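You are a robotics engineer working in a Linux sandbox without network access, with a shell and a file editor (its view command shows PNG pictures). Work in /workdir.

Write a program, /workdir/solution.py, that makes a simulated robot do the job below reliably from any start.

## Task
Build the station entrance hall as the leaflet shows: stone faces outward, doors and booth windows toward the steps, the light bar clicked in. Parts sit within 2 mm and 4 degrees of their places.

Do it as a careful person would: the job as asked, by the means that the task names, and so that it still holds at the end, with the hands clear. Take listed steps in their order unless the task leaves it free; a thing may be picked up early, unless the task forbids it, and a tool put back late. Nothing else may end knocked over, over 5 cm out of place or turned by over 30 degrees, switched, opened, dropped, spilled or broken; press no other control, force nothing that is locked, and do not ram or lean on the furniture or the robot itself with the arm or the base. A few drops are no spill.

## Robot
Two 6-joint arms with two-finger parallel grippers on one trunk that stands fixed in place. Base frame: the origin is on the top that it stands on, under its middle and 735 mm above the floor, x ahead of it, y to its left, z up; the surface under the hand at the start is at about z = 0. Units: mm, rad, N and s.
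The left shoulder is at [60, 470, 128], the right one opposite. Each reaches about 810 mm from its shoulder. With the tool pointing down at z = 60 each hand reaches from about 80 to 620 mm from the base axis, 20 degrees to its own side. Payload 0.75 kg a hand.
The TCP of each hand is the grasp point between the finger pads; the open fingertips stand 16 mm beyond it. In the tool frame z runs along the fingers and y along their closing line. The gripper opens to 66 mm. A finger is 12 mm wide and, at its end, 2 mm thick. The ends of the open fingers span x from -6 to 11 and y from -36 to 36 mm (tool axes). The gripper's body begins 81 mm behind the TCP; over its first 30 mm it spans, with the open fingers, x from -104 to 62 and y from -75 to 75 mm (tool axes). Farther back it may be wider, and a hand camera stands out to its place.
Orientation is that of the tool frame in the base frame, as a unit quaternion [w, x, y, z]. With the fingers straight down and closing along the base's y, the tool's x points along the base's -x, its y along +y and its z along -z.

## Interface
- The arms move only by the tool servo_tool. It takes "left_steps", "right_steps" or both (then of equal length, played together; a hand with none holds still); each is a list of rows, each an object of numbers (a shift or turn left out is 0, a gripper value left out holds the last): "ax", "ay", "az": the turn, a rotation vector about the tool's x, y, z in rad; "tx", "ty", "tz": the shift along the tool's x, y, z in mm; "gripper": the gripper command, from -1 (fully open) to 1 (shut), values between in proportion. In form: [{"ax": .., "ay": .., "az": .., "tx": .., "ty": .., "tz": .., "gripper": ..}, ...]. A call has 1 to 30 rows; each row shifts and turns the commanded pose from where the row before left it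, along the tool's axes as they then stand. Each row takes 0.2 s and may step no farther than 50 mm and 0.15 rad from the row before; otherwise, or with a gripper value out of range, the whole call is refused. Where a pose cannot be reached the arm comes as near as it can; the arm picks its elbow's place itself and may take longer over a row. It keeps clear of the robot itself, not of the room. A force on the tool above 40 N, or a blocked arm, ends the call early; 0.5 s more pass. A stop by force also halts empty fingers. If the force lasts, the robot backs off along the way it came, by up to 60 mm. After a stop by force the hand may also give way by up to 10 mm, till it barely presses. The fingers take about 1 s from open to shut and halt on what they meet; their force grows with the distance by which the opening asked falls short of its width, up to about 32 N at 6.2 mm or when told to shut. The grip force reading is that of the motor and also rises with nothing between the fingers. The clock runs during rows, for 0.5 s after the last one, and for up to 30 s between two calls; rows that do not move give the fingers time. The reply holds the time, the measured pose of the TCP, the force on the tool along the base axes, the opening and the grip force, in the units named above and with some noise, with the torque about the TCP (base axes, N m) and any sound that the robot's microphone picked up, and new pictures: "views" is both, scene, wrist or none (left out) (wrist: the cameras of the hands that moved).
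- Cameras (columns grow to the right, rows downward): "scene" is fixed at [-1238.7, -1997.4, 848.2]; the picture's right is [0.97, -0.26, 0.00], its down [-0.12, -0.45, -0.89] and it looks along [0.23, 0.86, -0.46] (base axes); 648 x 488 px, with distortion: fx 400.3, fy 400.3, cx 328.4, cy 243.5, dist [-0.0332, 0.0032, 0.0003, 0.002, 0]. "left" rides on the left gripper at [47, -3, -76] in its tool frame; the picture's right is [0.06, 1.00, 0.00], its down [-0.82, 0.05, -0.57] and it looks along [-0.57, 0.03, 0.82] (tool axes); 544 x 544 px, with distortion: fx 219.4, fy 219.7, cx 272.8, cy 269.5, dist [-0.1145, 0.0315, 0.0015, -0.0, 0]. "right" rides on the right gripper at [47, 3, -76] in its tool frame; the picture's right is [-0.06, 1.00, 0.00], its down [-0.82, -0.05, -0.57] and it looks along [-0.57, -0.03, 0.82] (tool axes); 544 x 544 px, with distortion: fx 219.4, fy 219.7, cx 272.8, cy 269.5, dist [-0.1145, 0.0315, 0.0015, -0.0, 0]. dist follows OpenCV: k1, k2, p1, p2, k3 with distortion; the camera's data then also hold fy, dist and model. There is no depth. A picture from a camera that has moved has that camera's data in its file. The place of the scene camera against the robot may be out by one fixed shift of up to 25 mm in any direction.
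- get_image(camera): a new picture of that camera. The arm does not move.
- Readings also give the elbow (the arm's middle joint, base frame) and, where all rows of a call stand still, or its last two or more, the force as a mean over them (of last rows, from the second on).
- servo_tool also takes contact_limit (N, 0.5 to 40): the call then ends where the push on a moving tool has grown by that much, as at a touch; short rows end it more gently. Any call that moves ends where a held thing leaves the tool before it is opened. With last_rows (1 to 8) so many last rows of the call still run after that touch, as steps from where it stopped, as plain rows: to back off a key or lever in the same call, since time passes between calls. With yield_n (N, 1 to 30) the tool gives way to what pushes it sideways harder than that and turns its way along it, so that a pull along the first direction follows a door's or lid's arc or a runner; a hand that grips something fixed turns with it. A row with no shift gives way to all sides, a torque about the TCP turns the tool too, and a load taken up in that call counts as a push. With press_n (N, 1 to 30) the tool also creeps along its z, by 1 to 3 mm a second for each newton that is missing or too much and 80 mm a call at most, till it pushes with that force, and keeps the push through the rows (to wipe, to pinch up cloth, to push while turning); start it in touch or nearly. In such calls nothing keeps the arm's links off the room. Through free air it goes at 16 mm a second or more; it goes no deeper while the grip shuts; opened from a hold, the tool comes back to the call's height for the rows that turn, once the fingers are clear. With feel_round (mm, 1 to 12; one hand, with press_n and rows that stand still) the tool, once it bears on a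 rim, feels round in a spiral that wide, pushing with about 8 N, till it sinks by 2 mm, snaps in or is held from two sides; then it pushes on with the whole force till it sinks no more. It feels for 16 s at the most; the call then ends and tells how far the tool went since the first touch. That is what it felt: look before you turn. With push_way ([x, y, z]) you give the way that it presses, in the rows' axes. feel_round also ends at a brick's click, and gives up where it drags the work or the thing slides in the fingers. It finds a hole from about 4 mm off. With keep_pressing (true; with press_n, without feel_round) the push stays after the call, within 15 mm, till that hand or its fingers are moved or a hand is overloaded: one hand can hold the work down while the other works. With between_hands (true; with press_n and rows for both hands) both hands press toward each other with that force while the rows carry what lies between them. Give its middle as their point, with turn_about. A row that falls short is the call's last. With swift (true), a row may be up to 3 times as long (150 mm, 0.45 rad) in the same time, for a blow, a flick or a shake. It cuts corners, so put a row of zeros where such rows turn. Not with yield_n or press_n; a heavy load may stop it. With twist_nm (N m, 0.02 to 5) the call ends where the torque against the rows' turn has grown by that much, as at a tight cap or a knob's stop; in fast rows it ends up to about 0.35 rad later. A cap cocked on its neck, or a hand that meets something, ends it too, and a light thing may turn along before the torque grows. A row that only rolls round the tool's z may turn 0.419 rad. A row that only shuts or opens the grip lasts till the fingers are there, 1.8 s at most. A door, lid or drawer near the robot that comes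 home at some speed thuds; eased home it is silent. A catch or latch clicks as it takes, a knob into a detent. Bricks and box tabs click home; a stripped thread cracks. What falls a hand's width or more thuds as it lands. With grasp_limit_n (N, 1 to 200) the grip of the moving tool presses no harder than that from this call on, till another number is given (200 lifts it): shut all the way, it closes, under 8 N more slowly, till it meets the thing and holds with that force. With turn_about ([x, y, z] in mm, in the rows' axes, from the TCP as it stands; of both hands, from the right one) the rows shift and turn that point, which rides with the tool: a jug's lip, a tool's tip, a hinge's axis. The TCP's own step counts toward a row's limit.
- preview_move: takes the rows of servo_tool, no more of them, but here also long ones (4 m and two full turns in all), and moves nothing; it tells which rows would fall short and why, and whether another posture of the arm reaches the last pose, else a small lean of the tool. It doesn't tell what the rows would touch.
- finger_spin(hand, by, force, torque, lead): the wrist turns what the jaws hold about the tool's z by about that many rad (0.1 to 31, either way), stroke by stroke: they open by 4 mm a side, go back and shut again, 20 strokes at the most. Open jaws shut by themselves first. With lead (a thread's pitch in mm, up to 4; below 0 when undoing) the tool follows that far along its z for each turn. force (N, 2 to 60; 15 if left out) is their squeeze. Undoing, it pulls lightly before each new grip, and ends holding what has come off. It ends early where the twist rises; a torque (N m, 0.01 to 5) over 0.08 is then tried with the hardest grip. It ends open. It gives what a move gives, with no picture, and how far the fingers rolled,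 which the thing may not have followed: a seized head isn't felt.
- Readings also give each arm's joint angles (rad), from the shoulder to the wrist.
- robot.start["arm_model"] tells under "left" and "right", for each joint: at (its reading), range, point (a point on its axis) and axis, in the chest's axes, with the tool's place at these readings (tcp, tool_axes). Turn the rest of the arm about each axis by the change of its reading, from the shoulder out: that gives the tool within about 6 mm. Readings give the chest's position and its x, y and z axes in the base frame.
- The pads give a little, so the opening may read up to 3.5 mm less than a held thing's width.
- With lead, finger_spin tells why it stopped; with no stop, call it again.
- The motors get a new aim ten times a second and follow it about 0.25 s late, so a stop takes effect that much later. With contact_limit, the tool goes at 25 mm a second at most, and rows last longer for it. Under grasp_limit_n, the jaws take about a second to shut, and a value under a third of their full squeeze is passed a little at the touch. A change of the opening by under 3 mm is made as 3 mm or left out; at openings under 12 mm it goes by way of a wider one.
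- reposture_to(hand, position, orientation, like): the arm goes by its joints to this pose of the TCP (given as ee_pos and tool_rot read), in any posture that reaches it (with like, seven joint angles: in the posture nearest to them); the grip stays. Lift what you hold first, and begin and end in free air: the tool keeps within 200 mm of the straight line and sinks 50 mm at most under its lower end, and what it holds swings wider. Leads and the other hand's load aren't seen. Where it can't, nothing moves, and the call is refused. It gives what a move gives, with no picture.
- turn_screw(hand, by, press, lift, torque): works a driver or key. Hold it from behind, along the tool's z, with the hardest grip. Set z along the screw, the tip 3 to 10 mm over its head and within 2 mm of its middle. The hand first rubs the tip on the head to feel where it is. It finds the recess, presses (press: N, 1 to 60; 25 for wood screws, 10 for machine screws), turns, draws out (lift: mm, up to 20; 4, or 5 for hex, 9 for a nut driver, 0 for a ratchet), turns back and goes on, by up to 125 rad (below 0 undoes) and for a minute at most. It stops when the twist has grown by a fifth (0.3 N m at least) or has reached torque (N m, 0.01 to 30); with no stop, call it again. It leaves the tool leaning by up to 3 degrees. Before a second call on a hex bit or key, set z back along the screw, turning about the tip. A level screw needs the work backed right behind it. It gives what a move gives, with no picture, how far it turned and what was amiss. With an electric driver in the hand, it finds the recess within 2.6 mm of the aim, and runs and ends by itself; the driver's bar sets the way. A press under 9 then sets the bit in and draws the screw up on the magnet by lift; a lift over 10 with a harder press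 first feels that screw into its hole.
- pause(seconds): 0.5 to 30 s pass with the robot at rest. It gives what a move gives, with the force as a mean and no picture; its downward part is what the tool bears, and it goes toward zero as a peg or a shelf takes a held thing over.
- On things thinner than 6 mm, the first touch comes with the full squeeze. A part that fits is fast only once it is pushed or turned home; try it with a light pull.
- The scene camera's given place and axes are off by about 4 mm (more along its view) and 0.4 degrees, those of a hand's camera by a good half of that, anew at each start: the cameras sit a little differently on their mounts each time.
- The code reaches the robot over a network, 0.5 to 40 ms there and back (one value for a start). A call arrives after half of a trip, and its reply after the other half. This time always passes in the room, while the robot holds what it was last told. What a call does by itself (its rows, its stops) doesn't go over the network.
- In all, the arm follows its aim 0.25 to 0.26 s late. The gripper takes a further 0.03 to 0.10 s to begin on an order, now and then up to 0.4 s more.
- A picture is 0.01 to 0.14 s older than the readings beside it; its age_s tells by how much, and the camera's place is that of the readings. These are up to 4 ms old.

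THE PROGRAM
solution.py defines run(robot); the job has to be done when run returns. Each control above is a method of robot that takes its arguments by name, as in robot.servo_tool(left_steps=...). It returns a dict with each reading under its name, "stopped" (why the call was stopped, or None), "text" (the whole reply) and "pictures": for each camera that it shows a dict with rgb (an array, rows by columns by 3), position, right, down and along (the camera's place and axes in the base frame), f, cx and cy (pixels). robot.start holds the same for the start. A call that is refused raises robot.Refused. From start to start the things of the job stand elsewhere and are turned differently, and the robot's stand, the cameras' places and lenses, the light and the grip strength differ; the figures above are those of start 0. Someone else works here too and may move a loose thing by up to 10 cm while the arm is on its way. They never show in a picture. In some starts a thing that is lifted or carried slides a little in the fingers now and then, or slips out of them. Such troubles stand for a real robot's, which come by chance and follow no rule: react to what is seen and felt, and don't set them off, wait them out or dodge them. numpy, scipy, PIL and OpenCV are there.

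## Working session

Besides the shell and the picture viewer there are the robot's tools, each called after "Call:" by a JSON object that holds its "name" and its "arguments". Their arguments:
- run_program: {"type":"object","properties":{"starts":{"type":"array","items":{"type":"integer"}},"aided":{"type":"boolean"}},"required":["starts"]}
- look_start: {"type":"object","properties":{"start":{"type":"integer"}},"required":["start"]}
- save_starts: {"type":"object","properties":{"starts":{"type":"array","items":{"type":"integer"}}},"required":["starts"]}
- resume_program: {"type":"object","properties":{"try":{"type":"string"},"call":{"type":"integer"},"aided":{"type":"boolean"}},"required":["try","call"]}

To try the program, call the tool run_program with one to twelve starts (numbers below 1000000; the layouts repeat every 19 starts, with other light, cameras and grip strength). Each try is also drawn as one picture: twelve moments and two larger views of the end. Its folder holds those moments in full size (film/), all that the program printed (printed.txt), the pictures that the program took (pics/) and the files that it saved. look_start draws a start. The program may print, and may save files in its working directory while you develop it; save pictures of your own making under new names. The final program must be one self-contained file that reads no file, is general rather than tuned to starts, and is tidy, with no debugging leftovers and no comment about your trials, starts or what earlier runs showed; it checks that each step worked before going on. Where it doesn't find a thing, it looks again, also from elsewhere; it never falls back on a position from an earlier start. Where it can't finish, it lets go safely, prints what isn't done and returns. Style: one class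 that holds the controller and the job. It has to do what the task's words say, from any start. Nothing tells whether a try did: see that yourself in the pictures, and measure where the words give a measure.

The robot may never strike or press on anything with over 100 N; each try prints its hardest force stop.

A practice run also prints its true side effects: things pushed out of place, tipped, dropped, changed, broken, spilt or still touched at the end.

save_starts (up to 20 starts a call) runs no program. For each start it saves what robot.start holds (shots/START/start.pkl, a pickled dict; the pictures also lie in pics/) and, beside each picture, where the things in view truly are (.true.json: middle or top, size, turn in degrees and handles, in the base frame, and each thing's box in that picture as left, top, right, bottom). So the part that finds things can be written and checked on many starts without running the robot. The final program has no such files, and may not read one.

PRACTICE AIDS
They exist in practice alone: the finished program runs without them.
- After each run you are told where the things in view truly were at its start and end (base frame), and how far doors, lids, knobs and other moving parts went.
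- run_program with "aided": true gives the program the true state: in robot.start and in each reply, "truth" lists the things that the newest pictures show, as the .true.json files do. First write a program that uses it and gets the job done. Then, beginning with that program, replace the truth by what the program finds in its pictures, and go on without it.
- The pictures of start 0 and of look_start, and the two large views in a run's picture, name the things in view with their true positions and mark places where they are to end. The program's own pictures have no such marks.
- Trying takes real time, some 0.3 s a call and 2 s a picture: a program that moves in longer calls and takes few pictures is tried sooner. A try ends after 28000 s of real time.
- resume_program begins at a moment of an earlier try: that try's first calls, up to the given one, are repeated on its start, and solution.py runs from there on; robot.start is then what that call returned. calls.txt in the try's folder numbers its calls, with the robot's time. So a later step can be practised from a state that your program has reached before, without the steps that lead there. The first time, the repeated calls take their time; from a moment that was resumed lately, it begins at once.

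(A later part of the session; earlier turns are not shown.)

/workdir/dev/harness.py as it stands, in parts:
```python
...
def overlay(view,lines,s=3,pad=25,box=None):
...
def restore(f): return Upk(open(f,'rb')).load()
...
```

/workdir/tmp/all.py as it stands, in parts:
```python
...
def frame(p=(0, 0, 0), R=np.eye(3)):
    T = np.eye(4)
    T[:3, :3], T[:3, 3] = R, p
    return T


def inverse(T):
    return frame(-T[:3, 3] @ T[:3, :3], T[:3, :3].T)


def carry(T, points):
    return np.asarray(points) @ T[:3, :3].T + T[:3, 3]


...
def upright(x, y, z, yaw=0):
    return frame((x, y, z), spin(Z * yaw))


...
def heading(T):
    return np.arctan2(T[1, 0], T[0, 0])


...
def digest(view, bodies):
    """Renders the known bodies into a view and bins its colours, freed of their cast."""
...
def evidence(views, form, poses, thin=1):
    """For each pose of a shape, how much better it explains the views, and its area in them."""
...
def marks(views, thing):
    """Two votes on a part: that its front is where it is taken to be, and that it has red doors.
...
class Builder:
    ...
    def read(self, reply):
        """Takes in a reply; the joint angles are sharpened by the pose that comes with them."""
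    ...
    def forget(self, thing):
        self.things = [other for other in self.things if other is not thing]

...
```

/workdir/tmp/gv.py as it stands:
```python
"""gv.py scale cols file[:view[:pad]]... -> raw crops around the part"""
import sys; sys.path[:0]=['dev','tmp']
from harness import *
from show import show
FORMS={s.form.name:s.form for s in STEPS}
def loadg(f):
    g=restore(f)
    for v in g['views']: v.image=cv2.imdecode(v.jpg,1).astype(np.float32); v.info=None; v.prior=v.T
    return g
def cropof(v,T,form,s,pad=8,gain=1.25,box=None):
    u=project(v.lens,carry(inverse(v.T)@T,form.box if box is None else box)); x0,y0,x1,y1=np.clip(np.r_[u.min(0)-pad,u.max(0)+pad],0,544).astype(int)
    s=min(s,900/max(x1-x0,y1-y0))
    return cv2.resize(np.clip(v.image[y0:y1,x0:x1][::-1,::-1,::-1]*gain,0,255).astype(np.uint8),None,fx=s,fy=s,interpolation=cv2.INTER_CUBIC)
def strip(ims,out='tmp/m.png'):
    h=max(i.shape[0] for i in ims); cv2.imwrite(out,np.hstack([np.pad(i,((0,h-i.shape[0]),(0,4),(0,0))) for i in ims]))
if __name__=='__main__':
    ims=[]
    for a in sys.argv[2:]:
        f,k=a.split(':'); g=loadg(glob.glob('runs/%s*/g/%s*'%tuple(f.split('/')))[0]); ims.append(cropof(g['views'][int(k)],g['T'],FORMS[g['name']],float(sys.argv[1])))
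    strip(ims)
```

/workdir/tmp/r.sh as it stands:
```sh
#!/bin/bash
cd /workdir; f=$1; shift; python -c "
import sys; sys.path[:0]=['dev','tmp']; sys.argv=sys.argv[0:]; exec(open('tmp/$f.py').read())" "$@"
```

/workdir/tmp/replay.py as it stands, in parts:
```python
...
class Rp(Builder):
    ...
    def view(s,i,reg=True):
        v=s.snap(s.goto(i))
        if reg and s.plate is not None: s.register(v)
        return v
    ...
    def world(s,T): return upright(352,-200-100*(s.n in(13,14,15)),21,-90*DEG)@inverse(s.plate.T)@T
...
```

```bash
cd /workdir; for r in 66 72 73; do echo "=========== $r"; grep -n "DROP\|Setback\|inspect\|=== step\|set down\|STOP\|VERIFY\|take \|caught" runs/042_start$r/log.txt | cut -d: -f2- | sed 's/ cost .*//; s/ c[0-9]* / /' | cut -c1-170 | awk '/DROP/{p=1} p' | head -70; done
```

```text
=========== 66
#146 258s DROP bench from [ 364. -150.   43.]
Setback: the bench has left the fingers.
#156 272s inspect bench merit 0.72 share 0.67 front 0.0 at (369.7 -155.9 25.7) yaw -89.8 tilt 0.0 truth [ 370. -157.   25.] -90 0
#156 272s take right bench point [ 0  0 10] axis [1. 0. 0.]
#195 317s === step 2 booth
#204 336s inspect booth merit 0.70 share 0.66 front 13.9 at (158.4 -10.6 16.4) yaw -160.0 tilt 87.9 truth [159. -10.  16.] -165 88
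#206 347s take right booth point [ 0  0 30] axis [-0. -1. -0.]
#217 361s set down at [ 147. -203.   15.] up [-1.  0.  0.]
#232 382s inspect booth merit 0.83 share 0.75 front 15.9 at (139.0 -216.3 15.4) yaw -137.0 tilt 88.6 truth [ 140. -216.   16.] -164 88
#232 382s take right booth point [ 0  0 30] axis [0. 1. 0.]
#286 448s === step 3 window wall
#290 456s take right window wall point [ 0  0 84] axis [0. 1. 0.]
#299 468s DROP window wall from [398.  38.  39.]
Setback: the window wall has left the fingers.
#310 485s inspect window wall merit 0.68 share 0.63 front 3.2 at (405.0 34.2 63.2) yaw -89.7 tilt 0.0 truth [406.  33.  62.] -90 2
#310 485s take right window wall point [ 0  0 84] axis [0. 1. 0.]
#352 537s === step 4 side wall
#356 548s take right side wall point [ 0  0 84] axis [0. 1. 0.]
#392 597s === step 5 side wall
#395 605s take right side wall point [ 0  0 84] axis [-0. -1. -0.]
#431 651s === step 6 door wall
#434 661s take right door wall point [ 0  0 84] axis [0. 1. 0.]
#468 713s === step 7 column
#471 721s take right column point [ 0  0 86] axis [0. 1. 0.]
#481 733s DROP column from [229. -59.  38.]
Setback: the column has left the fingers.
#492 748s inspect column merit 0.80 share 0.70 front 0.0 at (255.8 -110.4 20.8) yaw 21.0 tilt 87.0 truth [ 256. -112.   21.] -157 89
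#500 772s inspect light bar merit 0.93 share 0.87 front 0.0 at (179.4 -138.9 13.2) yaw -169.6 tilt 8.4 truth [ 180. -139.   12.] 10 6
#500 772s take right light bar point [0 0 5] axis [0. 1. 0.]
#510 790s set down at [ 130. -142.    0.] up [0. 0. 1.]
Setback: no grip was found for the column.
#525 808s inspect column merit 0.84 share 0.75 front 0.0 at (255.9 -110.4 21.0) yaw 21.1 tilt 88.1 truth [ 256. -112.   21.] -157 89
#527 816s take right column point [ 0  0 86] axis [0. 1. 0.]
#536 836s set down at [152. -54.   0.] up [0. 0. 1.]
Setback: no grip was found for the column.
#552 860s inspect column merit 0.64 share 0.62 front 0.0 at (161.2 -61.1 53.9) yaw 90.3 tilt 0.0 truth [162. -62.  53.] -179 0
#552 860s take right column point [ 0  0 86] axis [1. 0. 0.]
#585 906s === step 8 column
#594 924s inspect column merit 0.87 share 0.77 front 0.0 at (255.9 -110.5 20.7) yaw 21.3 tilt 89.1 truth [ 256. -111.   21.] -157 89
Setback: no grip was found for the column.
#603 947s inspect column merit 0.88 share 0.78 front 0.0 at (255.9 -110.6 20.8) yaw 21.4 tilt 89.2 truth [ 256. -111.   21.] -157 89
Setback: no grip was found for the column.
#611 969s inspect column merit 0.88 share 0.78 front 0.0 at (255.8 -110.5 20.9) yaw 21.2 tilt 89.1 truth [ 256. -111.   21.] -157 89
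Setback: no grip was found for the column.
#619 991s inspect column merit 0.87 share 0.77 front 0.0 at (255.9 -110.6 20.9) yaw 21.2 tilt 89.1 truth [ 256. -111.   21.] -157 89
Setback: no grip was found for the column.
#627 1013s inspect column merit 0.88 share 0.79 front 0.0 at (255.9 -110.5 20.8) yaw 21.3 tilt 89.2 truth [ 256. -111.   21.] -157 89
Setback: no grip was found for the column.
#635 1035s inspect column merit 0.88 share 0.79 front 0.0 at (255.8 -110.5 20.9) yaw 21.1 tilt 89.0 truth [ 256. -111.   21.] -157 89
=========== 72
#113 178s DROP bench from [ 353. -324.   40.]
Setback: the bench has left the fingers.
#124 194s inspect bench merit 0.84 share 0.79 front 0.0 at (68.6 -266.5 9.1) yaw 143.2 tilt 0.0 truth [  71. -267.    9.] -37 0
#124 194s take right bench point [ 0  0 10] axis [1. 0. 0.]
   #161 STOP/NOTE stopped in row 2 (right hand): the force on the tool passed its limit at 44 N (the readings are from after the stop); the commanded pose is now the meas
Setback: the bench does not sit well in the fingers.
#185 270s set down at [ 196. -252.    9.] up [0. 0. 1.]
#199 288s inspect bench merit 0.51 share 0.48 front 0.0 at (186.5 -280.7 17.1) yaw 89.4 tilt 0.0 truth [ 191. -281.   18.] -85 0 BAD
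#199 288s take right bench point [ 0  0 10] axis [1. 0. 0.]
Setback: the bench does not go into its place.
#333 425s set down at [ 196. -252.    9.] up [0. 0. 1.]
#348 452s inspect bench merit 0.75 share 0.64 front 0.0 at (216.0 -277.3 17.2) yaw -86.7 tilt 0.0 truth [ 216. -278.   18.] 93 0
#348 452s take right bench point [ 0  0 10] axis [-1. -0. -0.]
Setback: the bench does not go into its place.
#487 593s set down at [ 196. -252.    9.] up [0. 0. 1.]
#502 617s inspect bench merit 0.81 share 0.69 front 0.0 at (208.1 -278.2 17.1) yaw 92.2 tilt 0.0 truth [ 208. -279.   18.] -87 0
#502 617s take right bench point [ 0  0 10] axis [-1. -0. -0.]
Setback: the bench does not go into its place.
#652 768s set down at [ 196. -252.    9.] up [0. 0. 1.]
#666 786s inspect bench merit 0.83 share 0.71 front 0.0 at (204.5 -278.2 16.8) yaw -87.3 tilt 0.0 truth [ 205. -279.   18.] 93 0
#666 786s take right bench point [ 0  0 10] axis [-1. -0. -0.]
Setback: the bench does not go into its place.
#812 937s set down at [ 196. -296.    9.] up [0. 0. 1.]
#827 962s inspect bench merit 0.85 share 0.73 front 0.0 at (209.2 -322.3 16.8) yaw -87.0 tilt 0.0 truth [ 209. -323.   18.] -87 0
#827 962s take right bench point [ 0  0 10] axis [-1. -0. -0.]
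Setback: the bench does not go into its place.
#964 1101s set down at [ 196. -296.    9.] up [0. 0. 1.]
#979 1125s inspect bench merit 0.79 share 0.68 front 0.0 at (210.4 -320.8 17.5) yaw 93.7 tilt 0.0 truth [ 210. -321.   18.] 94 0
#979 1125s take right bench point [ 0  0 10] axis [1. 0. 0.]
Setback: the bench does not go into its place.
#1124 1268s set down at [ 196. -296.    9.] up [0. 0. 1.]
#1138 1285s inspect bench merit 0.82 share 0.70 front 0.0 at (208.4 -323.2 17.0) yaw 92.2 tilt 0.0 truth [ 208. -323.   18.] 92 0
#1138 1285s take right bench point [ 0  0 10] axis [1. 0. 0.]
Setback: the bench does not go into its place.
#1281 1426s set down at [ 196. -296.    9.] up [0. 0. 1.]
#1295 1444s inspect bench merit 0.82 share 0.70 front 0.0 at (209.3 -324.1 17.3) yaw 92.2 tilt 0.0 truth [ 209. -325.   18.] 93 0
#1295 1444s take right bench point [ 0  0 10] axis [1. 0. 0.]
Setback: the bench does not go into its place.
#1435 1582s set down at [ 196. -274.    9.] up [0. 0. 1.]
#1450 1606s inspect bench merit 0.82 share 0.70 front 0.0 at (209.0 -300.7 17.3) yaw -86.4 tilt 0.0 truth [ 209. -301.   18.] -86 0
#1450 1606s take right bench point [ 0  0 10] axis [-1. -0. -0.]
=========== 73
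#222 366s DROP booth from [ 144. -184.   28.]
Setback: the booth has left the fingers.
#232 378s inspect booth merit 0.86 share 0.80 front 40.0 at (141.3 -180.3 8.2) yaw 93.5 tilt 87.5 truth [ 142. -180.   10.] 94 88
#232 378s take right booth point [ 0  0 30] axis [-1. -0. -0.]
#242 394s set down at [ 171. -228.    2.] up [-0.   0.2  1. ]
#256 416s inspect booth merit 0.97 share 0.86 front 40.0 at (156.6 -221.8 17.4) yaw 60.5 tilt 0.0 truth [ 158. -222.   18.] 61 0
#256 416s take right booth point [ 0  0 30] axis [0. 1. 0.]
#291 458s === step 3 window wall
#294 466s take right window wall point [ 0  0 84] axis [0. 1. 0.]
#345 526s === step 4 side wall
#349 538s take right side wall point [ 0  0 84] axis [0. 1. 0.]
#364 565s DROP side wall from [ 381. -130.   45.]
#367 568s   caught again
Setback: the side wall does not sit well in the fingers.
#377 592s set down at [ 174. -230.    0.] up [0. 0. 1.]
#385 603s VERIFY window wall share 0.28 n 82
Setback: the window wall has been knocked.
#398 621s inspect window wall merit 0.71 share 0.80 front 5.2 at (414.8 -200.0 66.4) yaw 89.8 tilt 15.3 truth [ 414. -200.   66.] 90 15
#398 621s take right window wall point [ 0  0 84] axis [0. 1. 0.]
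#431 662s === step 4 side wall
#441 681s inspect side wall NONE
#441 681s take right side wall point [ 0  0 84] axis [-0. -1. -0.]
#476 731s === step 5 side wall
#517 812s inspect side wall NONE
#545 869s inspect side wall NONE
Setback: the side wall is not in sight.
#632 1073s inspect side wall NONE
#660 1133s inspect side wall NONE
#700 1225s inspect side wall NONE
#718 1277s inspect side wall NONE
Setback: the side wall is not in sight.
#758 1354s inspect side wall NONE
#786 1411s inspect side wall NONE
#804 1457s inspect side wall NONE
#832 1510s inspect side wall NONE
Setback: the side wall is not in sight.
#884 1623s inspect side wall NONE
#912 1678s inspect side wall NONE
#930 1720s inspect side wall NONE
#970 1807s inspect side wall merit 0.36 share 0.41 front 1.1 at (484.9 438.1 11.9) yaw -179.6 tilt 91.3 truth [ 369. -120.   66.] 180 0 BAD
#972 1813s take left side wall point [ 0  0 70] axis [1. 0. 0.]
   #981 STOP/NOTE stopped in row 4 (left hand): the force on the tool passed its limit at 48 N (the readings are from after the stop); the commanded pose is now the measu
#981 1826s set down at [ 174. -208.    0.] up [0. 0. 1.]
   #983 STOP/NOTE stopped in row 4 (left hand): the force on the tool passed its limit at 48 N (the readings are from after the stop); the commanded pose is now the measu
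Setback: the arm was stopped on its way: stopped in row 4 (left hand): the force on the tool passed its limit at 48 N (the readings are from after the stop); the commande
   #986 STOP/NOTE stopped in row 5 (left hand): the force on the tool passed its limit at 40 N (the readings are from after the stop); the commanded pose is now the measu
Setback: the arm was stopped on its way: stopped in row 5 (left hand): the force on the tool passed its limit at 40 N (the readings are from after the stop); the commande
   #989 STOP/NOTE stopped in row 3 (left hand): the force on the tool passed its limit at 40 N (the readings are from after the stop); the commanded pose is now the measu
Setback: the arm was stopped on its way: stopped in row 3 (left hand): the force on the tool passed its limit at 40 N (the readings are from after the stop); the commande
   #992 STOP/NOTE stopped in row 4 (left hand): the force on the tool passed its limit at 40 N (the readings are from after the stop); the commanded pose is now the measu
Setback: the arm was stopped on its way: stopped in row 4 (left hand): the force on the tool passed its limit at 40 N (the readings are from after the stop); the commande
   #993 STOP/NOTE stopped in row 4 (left hand): the held thing left the tool; the commanded pose is now the measured one | stops so far: 5, the hardest at 48 N / stopped 
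   #995 STOP/NOTE stopped in row 3 (left hand): the force on the tool passed its limit at 47 N (the readings are from after the stop); the commanded pose is now the measu
Setback: the arm was stopped on its way: stopped in row 3 (left hand): the force on the tool passed its limit at 47 N (the readings are from after the stop); the commande
#1005 1853s inspect side wall NONE
#1067 1982s inspect side wall NONE
#1085 2029s inspect side wall merit 0.34 share 0.38 front 0.0 at (479.0 471.6 49.6) yaw -90.0 tilt 160.9 truth [ 369. -120.   66.] 180 0 BAD
#1087 2035s take left side wall point [ 0  0 84] axis [0. 1. 0.]
#1087 2035s take left side wall point [ 0  0 84] axis [0. 1. 0.]
#1087 2035s take left side wall point [ 0  0 84] axis [-0. -1. -0.]
#1087 2035s take left side wall point [ 0  0 84] axis [0. 1. 0.]
#1087 2035s take left side wall point [ 0  0 84] axis [0. 1. 0.]
#1087 2035s take left side wall point [ 0  0 84] axis [-0. -1. -0.]
#1087 2035s take left side wall point [ 0  0 84] axis [0. 1. 0.]
#1087 2035s take left side wall point [ 0  0 70] axis [1. 0. 0.]
Setback: the side wall is no longer where it was.
#1103 2102s inspect side wall merit 0.37 share 0.42 front 1.3 at (482.8 434.6 15.5) yaw -0.4 tilt 81.3 truth [ 369. -120.   66.] 180 0 BAD
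#1105 2109s take left side wall point [ 0  0 70] axis [-1. -0. -0.]
   #1114 STOP/NOTE stopped in row 4 (left hand): the force on the tool passed its limit at 40 N (the readings are from after the stop); the commanded pose is now the meas
#1114 2121s set down at [ 174. -164.    0.] up [0. 0. 1.]
```

```bash
cd /workdir
cat > tmp/ev.sh <<'EOF'
#!/bin/bash
# ev.sh RUN_startS n : events from the first DROP on
grep "DROP\|Setback\|inspect\|set down\|STOP\|VERIFY\|take \|caught" runs/$1/log.txt | sed 's/ cost .*//; s/ [0-9]*s c[0-9]* / /; s/ front [0-9.]*//; s/point //' | cut -c1-140 | awk '/DROP/{p=1} p' | head -${2:-40}
EOF
for r in 74 78 75; do echo "=========== $r"; bash tmp/ev.sh 042_start$r 22; done; echo ==== 76;  bash tmp/ev.sh 042_start76 75 | grep -v "take right column"; echo ==== 77; bash tmp/ev.sh 042_start77 30 | grep -v take
```

```text
=========== 74
#359 DROP window wall from [ 410. -186.   44.]
#362   caught again
Setback: the window wall does not sit well in the fingers.
#373 set down at [130. -98.   0.] up [0. 0. 1.]
#387 inspect window wall NONE
#448 inspect window wall NONE
#466 inspect window wall NONE
Setback: the window wall is not in sight.
#544 inspect window wall NONE
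#587 inspect window wall merit 0.62 share 0.73 at (554.9 -149.9 40.6) yaw 90.0 tilt 52.6 truth [ 134. -105.   50.] 118 0 BAD
Setback: no grip was found for the window wall.
#597 inspect window wall merit 0.43 share 0.64 at (559.4 -122.1 28.0) yaw 90.9 tilt 70.3 truth [ 134. -105.   50.] 118 0 BAD
Setback: no grip was found for the window wall.
#606 inspect window wall merit 0.71 share 0.84 at (550.2 -120.7 45.2) yaw 90.0 tilt 42.9 truth [ 134. -105.   50.] 118 0 BAD
Setback: no grip was found for the window wall.
#614 inspect window wall merit 0.67 share 0.78 at (551.8 -146.5 43.8) yaw 90.0 tilt 46.3 truth [ 134. -105.   50.] 118 0 BAD
Setback: no grip was found for the window wall.
#623 inspect window wall merit 0.70 share 0.79 at (550.2 -173.0 47.3) yaw 90.0 tilt 43.1 truth [ 134. -105.   50.] 118 0 BAD
Setback: no grip was found for the window wall.
#632 inspect window wall NONE
Setback: the window wall is not in sight.
    thing = thing if thing.racked else self.inspect(thing)
=========== 78
#107 DROP bench from [ 151. -222.   30.]
Setback: the bench has left the fingers.
#117 inspect bench merit 0.80 share 0.73 at (143.5 -228.6 9.3) yaw 55.6 tilt 0.0 truth [ 145. -229.    9.] 56 0
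#117 take right bench [ 0  0 10] axis [1. 0. 0.]
#159 inspect bench merit 0.62 share 0.59 at (181.9 -32.3 15.8) yaw 164.3 tilt 23.5 truth [183. -33.  15.] -16 24
#159 take right bench [ 0  0 10] axis [-1. -0. -0.]
#174 DROP bench from [ 381. -151.   40.]
Setback: the bench has left the fingers.
#185 inspect bench merit 0.70 share 0.74 at (369.6 -154.3 27.8) yaw -90.3 tilt 8.8 truth [ 370. -154.   27.] 90 9
#185 take right bench [ 0  0 10] axis [-1. -0. -0.]
#227 inspect booth merit 0.96 share 0.87 at (53.8 -100.3 17.1) yaw -177.1 tilt 0.0 truth [  55. -101.   18.] -177 0
#227 take right booth [ 0  0 30] axis [0. 1. 0.]
#264 take right window wall [ 0  0 84] axis [0. 1. 0.]
#280 DROP window wall from [ 423. -197.   43.]
#283   caught again
Setback: the window wall does not sit well in the fingers.
#294 set down at [ 174. -230.    0.] up [0. 0. 1.]
   #296 STOP/NOTE stopped in row 26 (right hand): the held thing left the tool; the commanded pose is now the measured one | stopped in row 
Setback: the arm was stopped on its way: stopped in row 26 (right hand): the held thing left the tool; the commanded pose is now the measure
#303 inspect window wall NONE
Setback: the window wall is not in sight.
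Setback: the window wall is not in sight.
=========== 75
#320 DROP window wall from [400.  20.  42.]
Setback: the window wall has left the fingers.
#331 inspect window wall merit 0.92 share 0.89 at (366.0 35.3 31.9) yaw -90.0 tilt 73.1 truth [366.  35.  31.] -90 73
#333 take right door wall [ 0  0 84] axis [0. 1. 0.]
Setback: the door wall is no longer where it was.
#345 inspect window wall merit 0.89 share 0.86 at (365.9 35.7 31.6) yaw -90.2 tilt 73.3 truth [366.  35.  31.] -90 73
#355 inspect door wall NONE
Setback: no grip was found for the window wall.
#364 inspect window wall merit 0.93 share 0.90 at (365.8 35.4 31.8) yaw -90.0 tilt 73.6 truth [366.  35.  31.] -90 73
#366 take right side wall [ 0  0 84] axis [0. 1. 0.]
Setback: the side wall is no longer where it was.
#378 inspect window wall merit 0.92 share 0.90 at (365.8 35.6 31.7) yaw -90.0 tilt 73.8 truth [366.  35.  31.] -90 73
#386 inspect side wall merit 0.45 share 0.46 at (282.0 -3.0 39.5) yaw -179.8 tilt 66.0 truth [252. -14.  23.] -90 82 BAD
Setback: no grip was found for the side wall.
#396 inspect window wall merit 0.93 share 0.90 at (365.9 35.4 31.8) yaw -90.0 tilt 73.6 truth [366.  35.  31.] -90 73
#404 inspect side wall merit 0.54 share 0.53 at (281.4 -3.1 37.3) yaw -179.5 tilt 66.4 truth [252. -14.  23.] -90 82 BAD
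Setback: no grip was found for the side wall.
#413 inspect window wall merit 0.93 share 0.90 at (365.8 35.5 31.9) yaw -90.0 tilt 73.5 truth [366.  35.  31.] -90 73
#421 inspect side wall merit 0.55 share 0.55 at (281.6 -2.9 36.1) yaw -179.6 tilt 66.3 truth [252. -14.  23.] -90 82 BAD
Setback: no grip was found for the side wall.
#430 inspect window wall merit 0.93 share 0.90 at (365.9 35.3 31.7) yaw -90.0 tilt 73.6 truth [366.  35.  31.] -90 73
#438 inspect side wall merit 0.55 share 0.54 at (281.5 -3.1 35.8) yaw -179.3 tilt 66.0 truth [252. -14.  23.] -90 82 BAD
==== 76
#428 DROP column from [217. -81.  36.]
Setback: the column has left the fingers.
#439 inspect column merit 0.98 share 0.84 at (234.7 -64.3 63.1) yaw -91.4 tilt 0.0 truth [235. -65.  62.] -92 0
#487 DROP column from [215. -39.  37.]
Setback: the column has left the fingers.
#498 inspect column merit 0.79 share 0.74 at (197.5 -40.4 15.3) yaw -95.7 tilt 96.4 truth [198. -41.  15.] -90 96
#510 set down at [ 214. -283.   28.] up [-0.1  1.  -0.1]
#525 inspect column merit 0.88 share 0.76 at (238.8 -217.2 19.4) yaw 175.5 tilt 95.6 truth [ 240. -217.   17.] 176 91
#534 set down at [ 152. -164.    0.] up [0. 0. 1.]
#550 inspect column merit 0.82 share 0.80 at (163.4 -152.4 53.0) yaw -61.2 tilt 0.0 truth [ 164. -153.   53.] -61 0
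#607 DROP column from [ 288. -226.   43.]
#610   caught again
Setback: the column does not sit well in the fingers.
#620 set down at [ 152. -186.    0.] up [0. 0. 1.]
Setback: the column has left the fingers.
#630 inspect column merit 0.85 share 0.80 at (171.9 -189.7 53.7) yaw -103.6 tilt 0.0 truth [ 173. -190.   53.] 166 0
#740 VERIFY side wall share 0.37 n 21
#762 DROP column from [ 286. -129.   44.]
Setback: the column has left the fingers.
#773 inspect column merit 1.00 share 0.88 at (286.1 -73.4 22.6) yaw -157.1 tilt 98.2 truth [286. -74.  23.] -49 98
#784 set down at [ 152. -142.    0.] up [0. 0. 1.]
#803 inspect column merit 0.87 share 0.82 at (171.3 -128.4 52.9) yaw 149.2 tilt 0.0 truth [ 172. -129.   53.] 59 0
#847 inspect ceiling frame merit 1.07 share 0.86 at (275.3 -435.4 20.5) yaw -90.0 tilt 0.0 truth [ 275. -435.   20.] -90 0
#847 take right ceiling frame [  0 -14  12] axis [0. 1. 0.]
#900 inspect light bar merit 1.02 share 0.89 at (475.1 53.3 14.8) yaw 91.1 tilt 0.0 truth [475.  53.  13.] -89 0
#902 take left light bar [0 0 5] axis [0. 1. 0.]
#914 set down at [130. -98.   0.] up [0. 0. 1.]
#931 inspect light bar merit 0.99 share 0.89 at (147.2 -84.2 4.9) yaw 88.8 tilt 0.0 truth [148. -85.   4.] -91 0
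#931 take right light bar [0 0 5] axis [0. 1. 0.]
#943 DROP light bar from [ 355. -208.  152.]
Setback: the light bar has left the fingers.
#954 inspect light bar merit 0.56 share 0.63 at (393.7 -199.7 59.4) yaw 100.3 tilt 65.5
Setback: no grip was found for the light bar.
#963 inspect light bar NONE
#1004 inspect light bar merit 0.62 share 0.69 at (515.3 -65.5 19.5) yaw -90.0 tilt 92.9 truth [ 372. -200.  127.] -90 0 BAD
Setback: no grip was found for the light bar.
#1013 inspect light bar merit 0.59 share 0.67 at (515.2 -64.6 20.1) yaw -90.1 tilt 99.4 truth [ 372. -200.  127.] -90 0 BAD
Setback: no grip was found for the light bar.
#1021 inspect light bar merit 0.77 share 0.83 at (522.6 -70.1 19.7) yaw 90.5 tilt 158.9 truth [ 372. -200.  127.] -90 0 BAD
Setback: no grip was found for the light bar.
#1029 inspect light bar merit 0.76 share 0.83 at (522.7 -69.9 19.7) yaw 90.3 tilt 156.1 truth [ 372. -200.  127.] -90 0 BAD
Setback: no grip was found for the light bar.
#1037 inspect light bar merit 0.76 share 0.85 at (522.7 -69.8 20.2) yaw 90.2 tilt 154.7 truth [ 372. -200.  127.] -90 0 BAD
Setback: no grip was found for the light bar.
#1045 inspect light bar merit 0.77 share 0.83 at (522.5 -71.0 20.4) yaw 90.5 tilt 153.1 truth [ 372. -200.  127.] -90 0 BAD
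Setback: no grip was found for the light bar.
#1053 inspect light bar merit 0.78 share 0.86 at (522.4 -70.0 21.0) yaw 90.5 tilt 149.0 truth [ 372. -200.  127.] -90 0 BAD
==== 77
#335 DROP window wall from [ 240. -227.   39.]
Setback: the window wall has left the fingers.
#346 inspect window wall merit 0.89 share 0.86 at (226.3 -217.6 60.9) yaw 85.8 tilt 0.0 truth [ 226. -218.   59.] 86 0
#397 DROP side wall from [297. -19.  36.]
Setback: the side wall has left the fingers.
#408 inspect side wall merit 0.93 share 0.86 at (294.4 -14.5 59.9) yaw -90.1 tilt 0.0 truth [295. -15.  59.] -90 0
#458 DROP side wall from [ 376. -281.   41.]
#461   caught again
Setback: the side wall does not sit well in the fingers.
#471 set down at [ 218. -208.    9.] up [0. 0. 1.]
#485 inspect side wall merit 0.91 share 0.81 at (204.8 -200.4 58.7) yaw -93.5 tilt 0.0 truth [ 205. -200.   59.] -94 0
#541 DROP door wall from [347.  36.  40.]
Setback: the door wall has left the fingers.
#554 inspect door wall merit 0.89 share 0.81 at (350.2 35.4 59.4) yaw -89.6 tilt 0.0 truth [350.  35.  59.] -90 0
```

```bash
cd /workdir && python tmp/seq.py 042_start73 left 1100 1400 6 485 438 12 150; ls runs/042_start73/*.pkl runs/042_start74/*.pkl runs/042_start78/*.pkl | xargs -n1 basename | tr '\n' ' '
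```

```text
calls.pkl ck_136.pkl ck_159.pkl ck_183.pkl ck_205.pkl ck_265.pkl ck_291.pkl ck_307.pkl ck_345.pkl ck_361.pkl ck_407.pkl ck_431.pkl ck_454.pkl ck_476.pkl ck_86.pkl calls.pkl ck_198.pkl ck_220.pkl ck_237.pkl ck_266.pkl ck_318.pkl ck_340.pkl ck_356.pkl ck_99.pkl calls.pkl ck_127.pkl ck_150.pkl ck_170.pkl ck_195.pkl ck_218.pkl ck_236.pkl ck_261.pkl ck_277.pkl ck_90.pkl 
```

View /workdir/tmp/m.png

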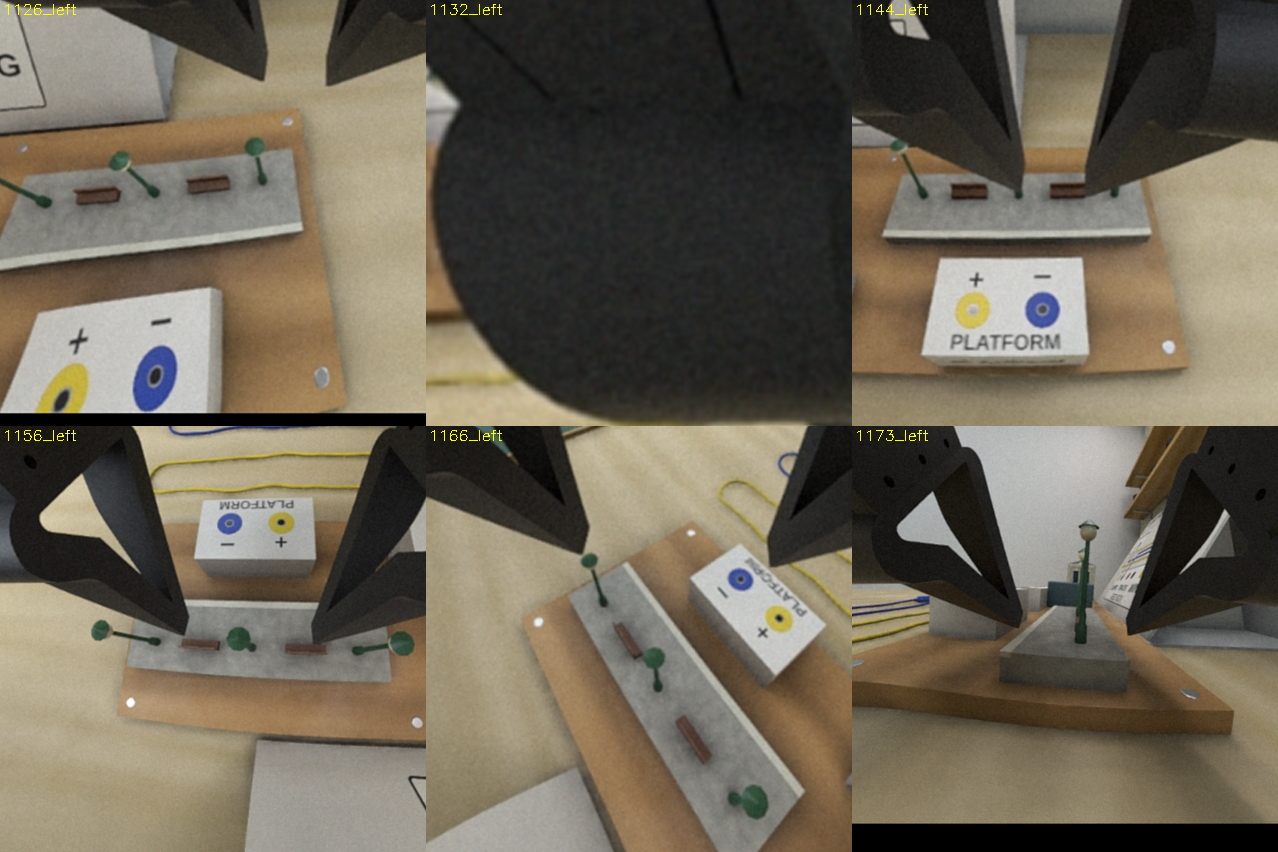

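```bash
cd /workdir && cat >> tmp/replay.py <<'EOF'
    def load(s,ck):
        vars(s).update(restore('runs/%s/ck_%d.pkl'%(s.run,ck))); s.right,s.left=s.arms
        s.L=pickle.load(open('runs/%s/calls.pkl'%s.run,'rb')); G=[n for n,k,kw,r in s.L if k=='get_image']; s.pic=dict(zip(G,sorted(s.files)))
        for a in s.arms: a.held=None
    def at(s,call,reg=True):
        r=[r for n,k,kw,r in s.L if n<call and 'left_ee_pos' in r and 'left_joint angles' in r][-1]; s.read(r); return s.view(s.pic[call],reg)
    def before(s,call,n=2): return [s.at(c) for c in sorted(c for c in s.pic if c<=call)[-n:]]
    def truth(s,call,name):
        return [t for t in [r['truth'] for n,k,kw,r in s.L if n<=call and r.get('truth')][-1] if t['name']==NAMES.get(name,name)]
    def true_pose(s,t,form):
        return s.plate.T@inverse(s.world(s.plate.T))@upright(*t['centre'],t['yaw']*DEG)@frame(-form.middle)
    def loud(s,n=1):
        ap=s.appraise; s.shown=[]
        def appraise(views,form,T):
            t=ap(views,form,T); g,a=evidence(views,form,t.T[None]); W=s.world(t.T)
            print('  merit %.2f share %.2f n %d gain/area %.2f area %.0f marks %s'%(t.merit,t.share,t.count,g[0]/(a[0]+1),a[0],np.round(marks(views,t),1)),carry(W,form.middle).round(1),'yaw %.0f tilt %.0f'%(heading(W)/DEG,np.arccos(min(W[2,2],1))/DEG))
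            if len(s.shown)<n: s.shown.append(np.hstack([cv2.resize(overlay(v,LAST[2],4),(420,420)) for v in LAST[0]]))
            return t
        s.appraise=appraise
EOF
cat > tmp/t2.py <<'EOF'
from replay import *
ims=[]
for run,ck,call,form in (('042_start74',356,387,WINDOW_WALL),('042_start73',431,441,SIDE_WALL),('042_start78',277,303,WINDOW_WALL)):
    s=Rp(run); s.load(ck); V=s.before(call); print(run,[(v.arm.name,round(v.share,2),int(v.count)) for v in V])
    t=min(s.truth(call,form.name),key=lambda t:t['centre'][0]); print(t['centre'],t['yaw'],t['tilt']); T=s.true_pose(t,form)
    s.forget(min([x for x in s.things if x.shape is form and not x.done],key=lambda x:x.racked))
    for v in V: digest(v,s.scenery+s.things)
    s.loud(); s.appraise(V,form,T); ims+=s.shown
    print([ (evidence([v],form,T[None])) for v in V])
cv2.imwrite('tmp/m.png',np.vstack(ims))
EOF
bash tmp/r.sh t2
```

```text
042_start74 [('right', np.float64(0.8), 218), ('right', np.float64(0.67), 22)]
[134.0, -105.0, 50.0] 118.0 0
  merit 0.00 share 0.61 n 289 gain/area -1.19 area 9046 marks [0. 0.] [ 131.7 -103.3   55.2] yaw 118 tilt 0
[(array([-9098.18]), array([6285.94])), (array([-3303.77]), array([2540.63]))]
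042_start73 [('right', np.float64(0.82), 233), ('right', np.float64(0.79), 365)]
[161.0, -224.0, 50.0] 91.0 0
  merit 0.00 share 0.68 n 97 gain/area -0.97 area 4882 marks [0. 0.] [ 164.1 -224.8   50.3] yaw 91 tilt 0
[(array([-1883.78]), array([2333.88])), (array([-1318.1]), array([2342.86]))]
042_start78 [('right', np.float64(0.86), 194), ('right', np.float64(0.8), 399)]
[172.0, -235.0, 50.0] 90.0 0
  merit 0.00 share 0.68 n 183 gain/area -1.77 area 9589 marks [0. 0.] [ 172.1 -234.8   49.8] yaw 90 tilt 0
[(array([-8270.45]), array([5071.25])), (array([-8777.53]), array([4517.18]))]
```

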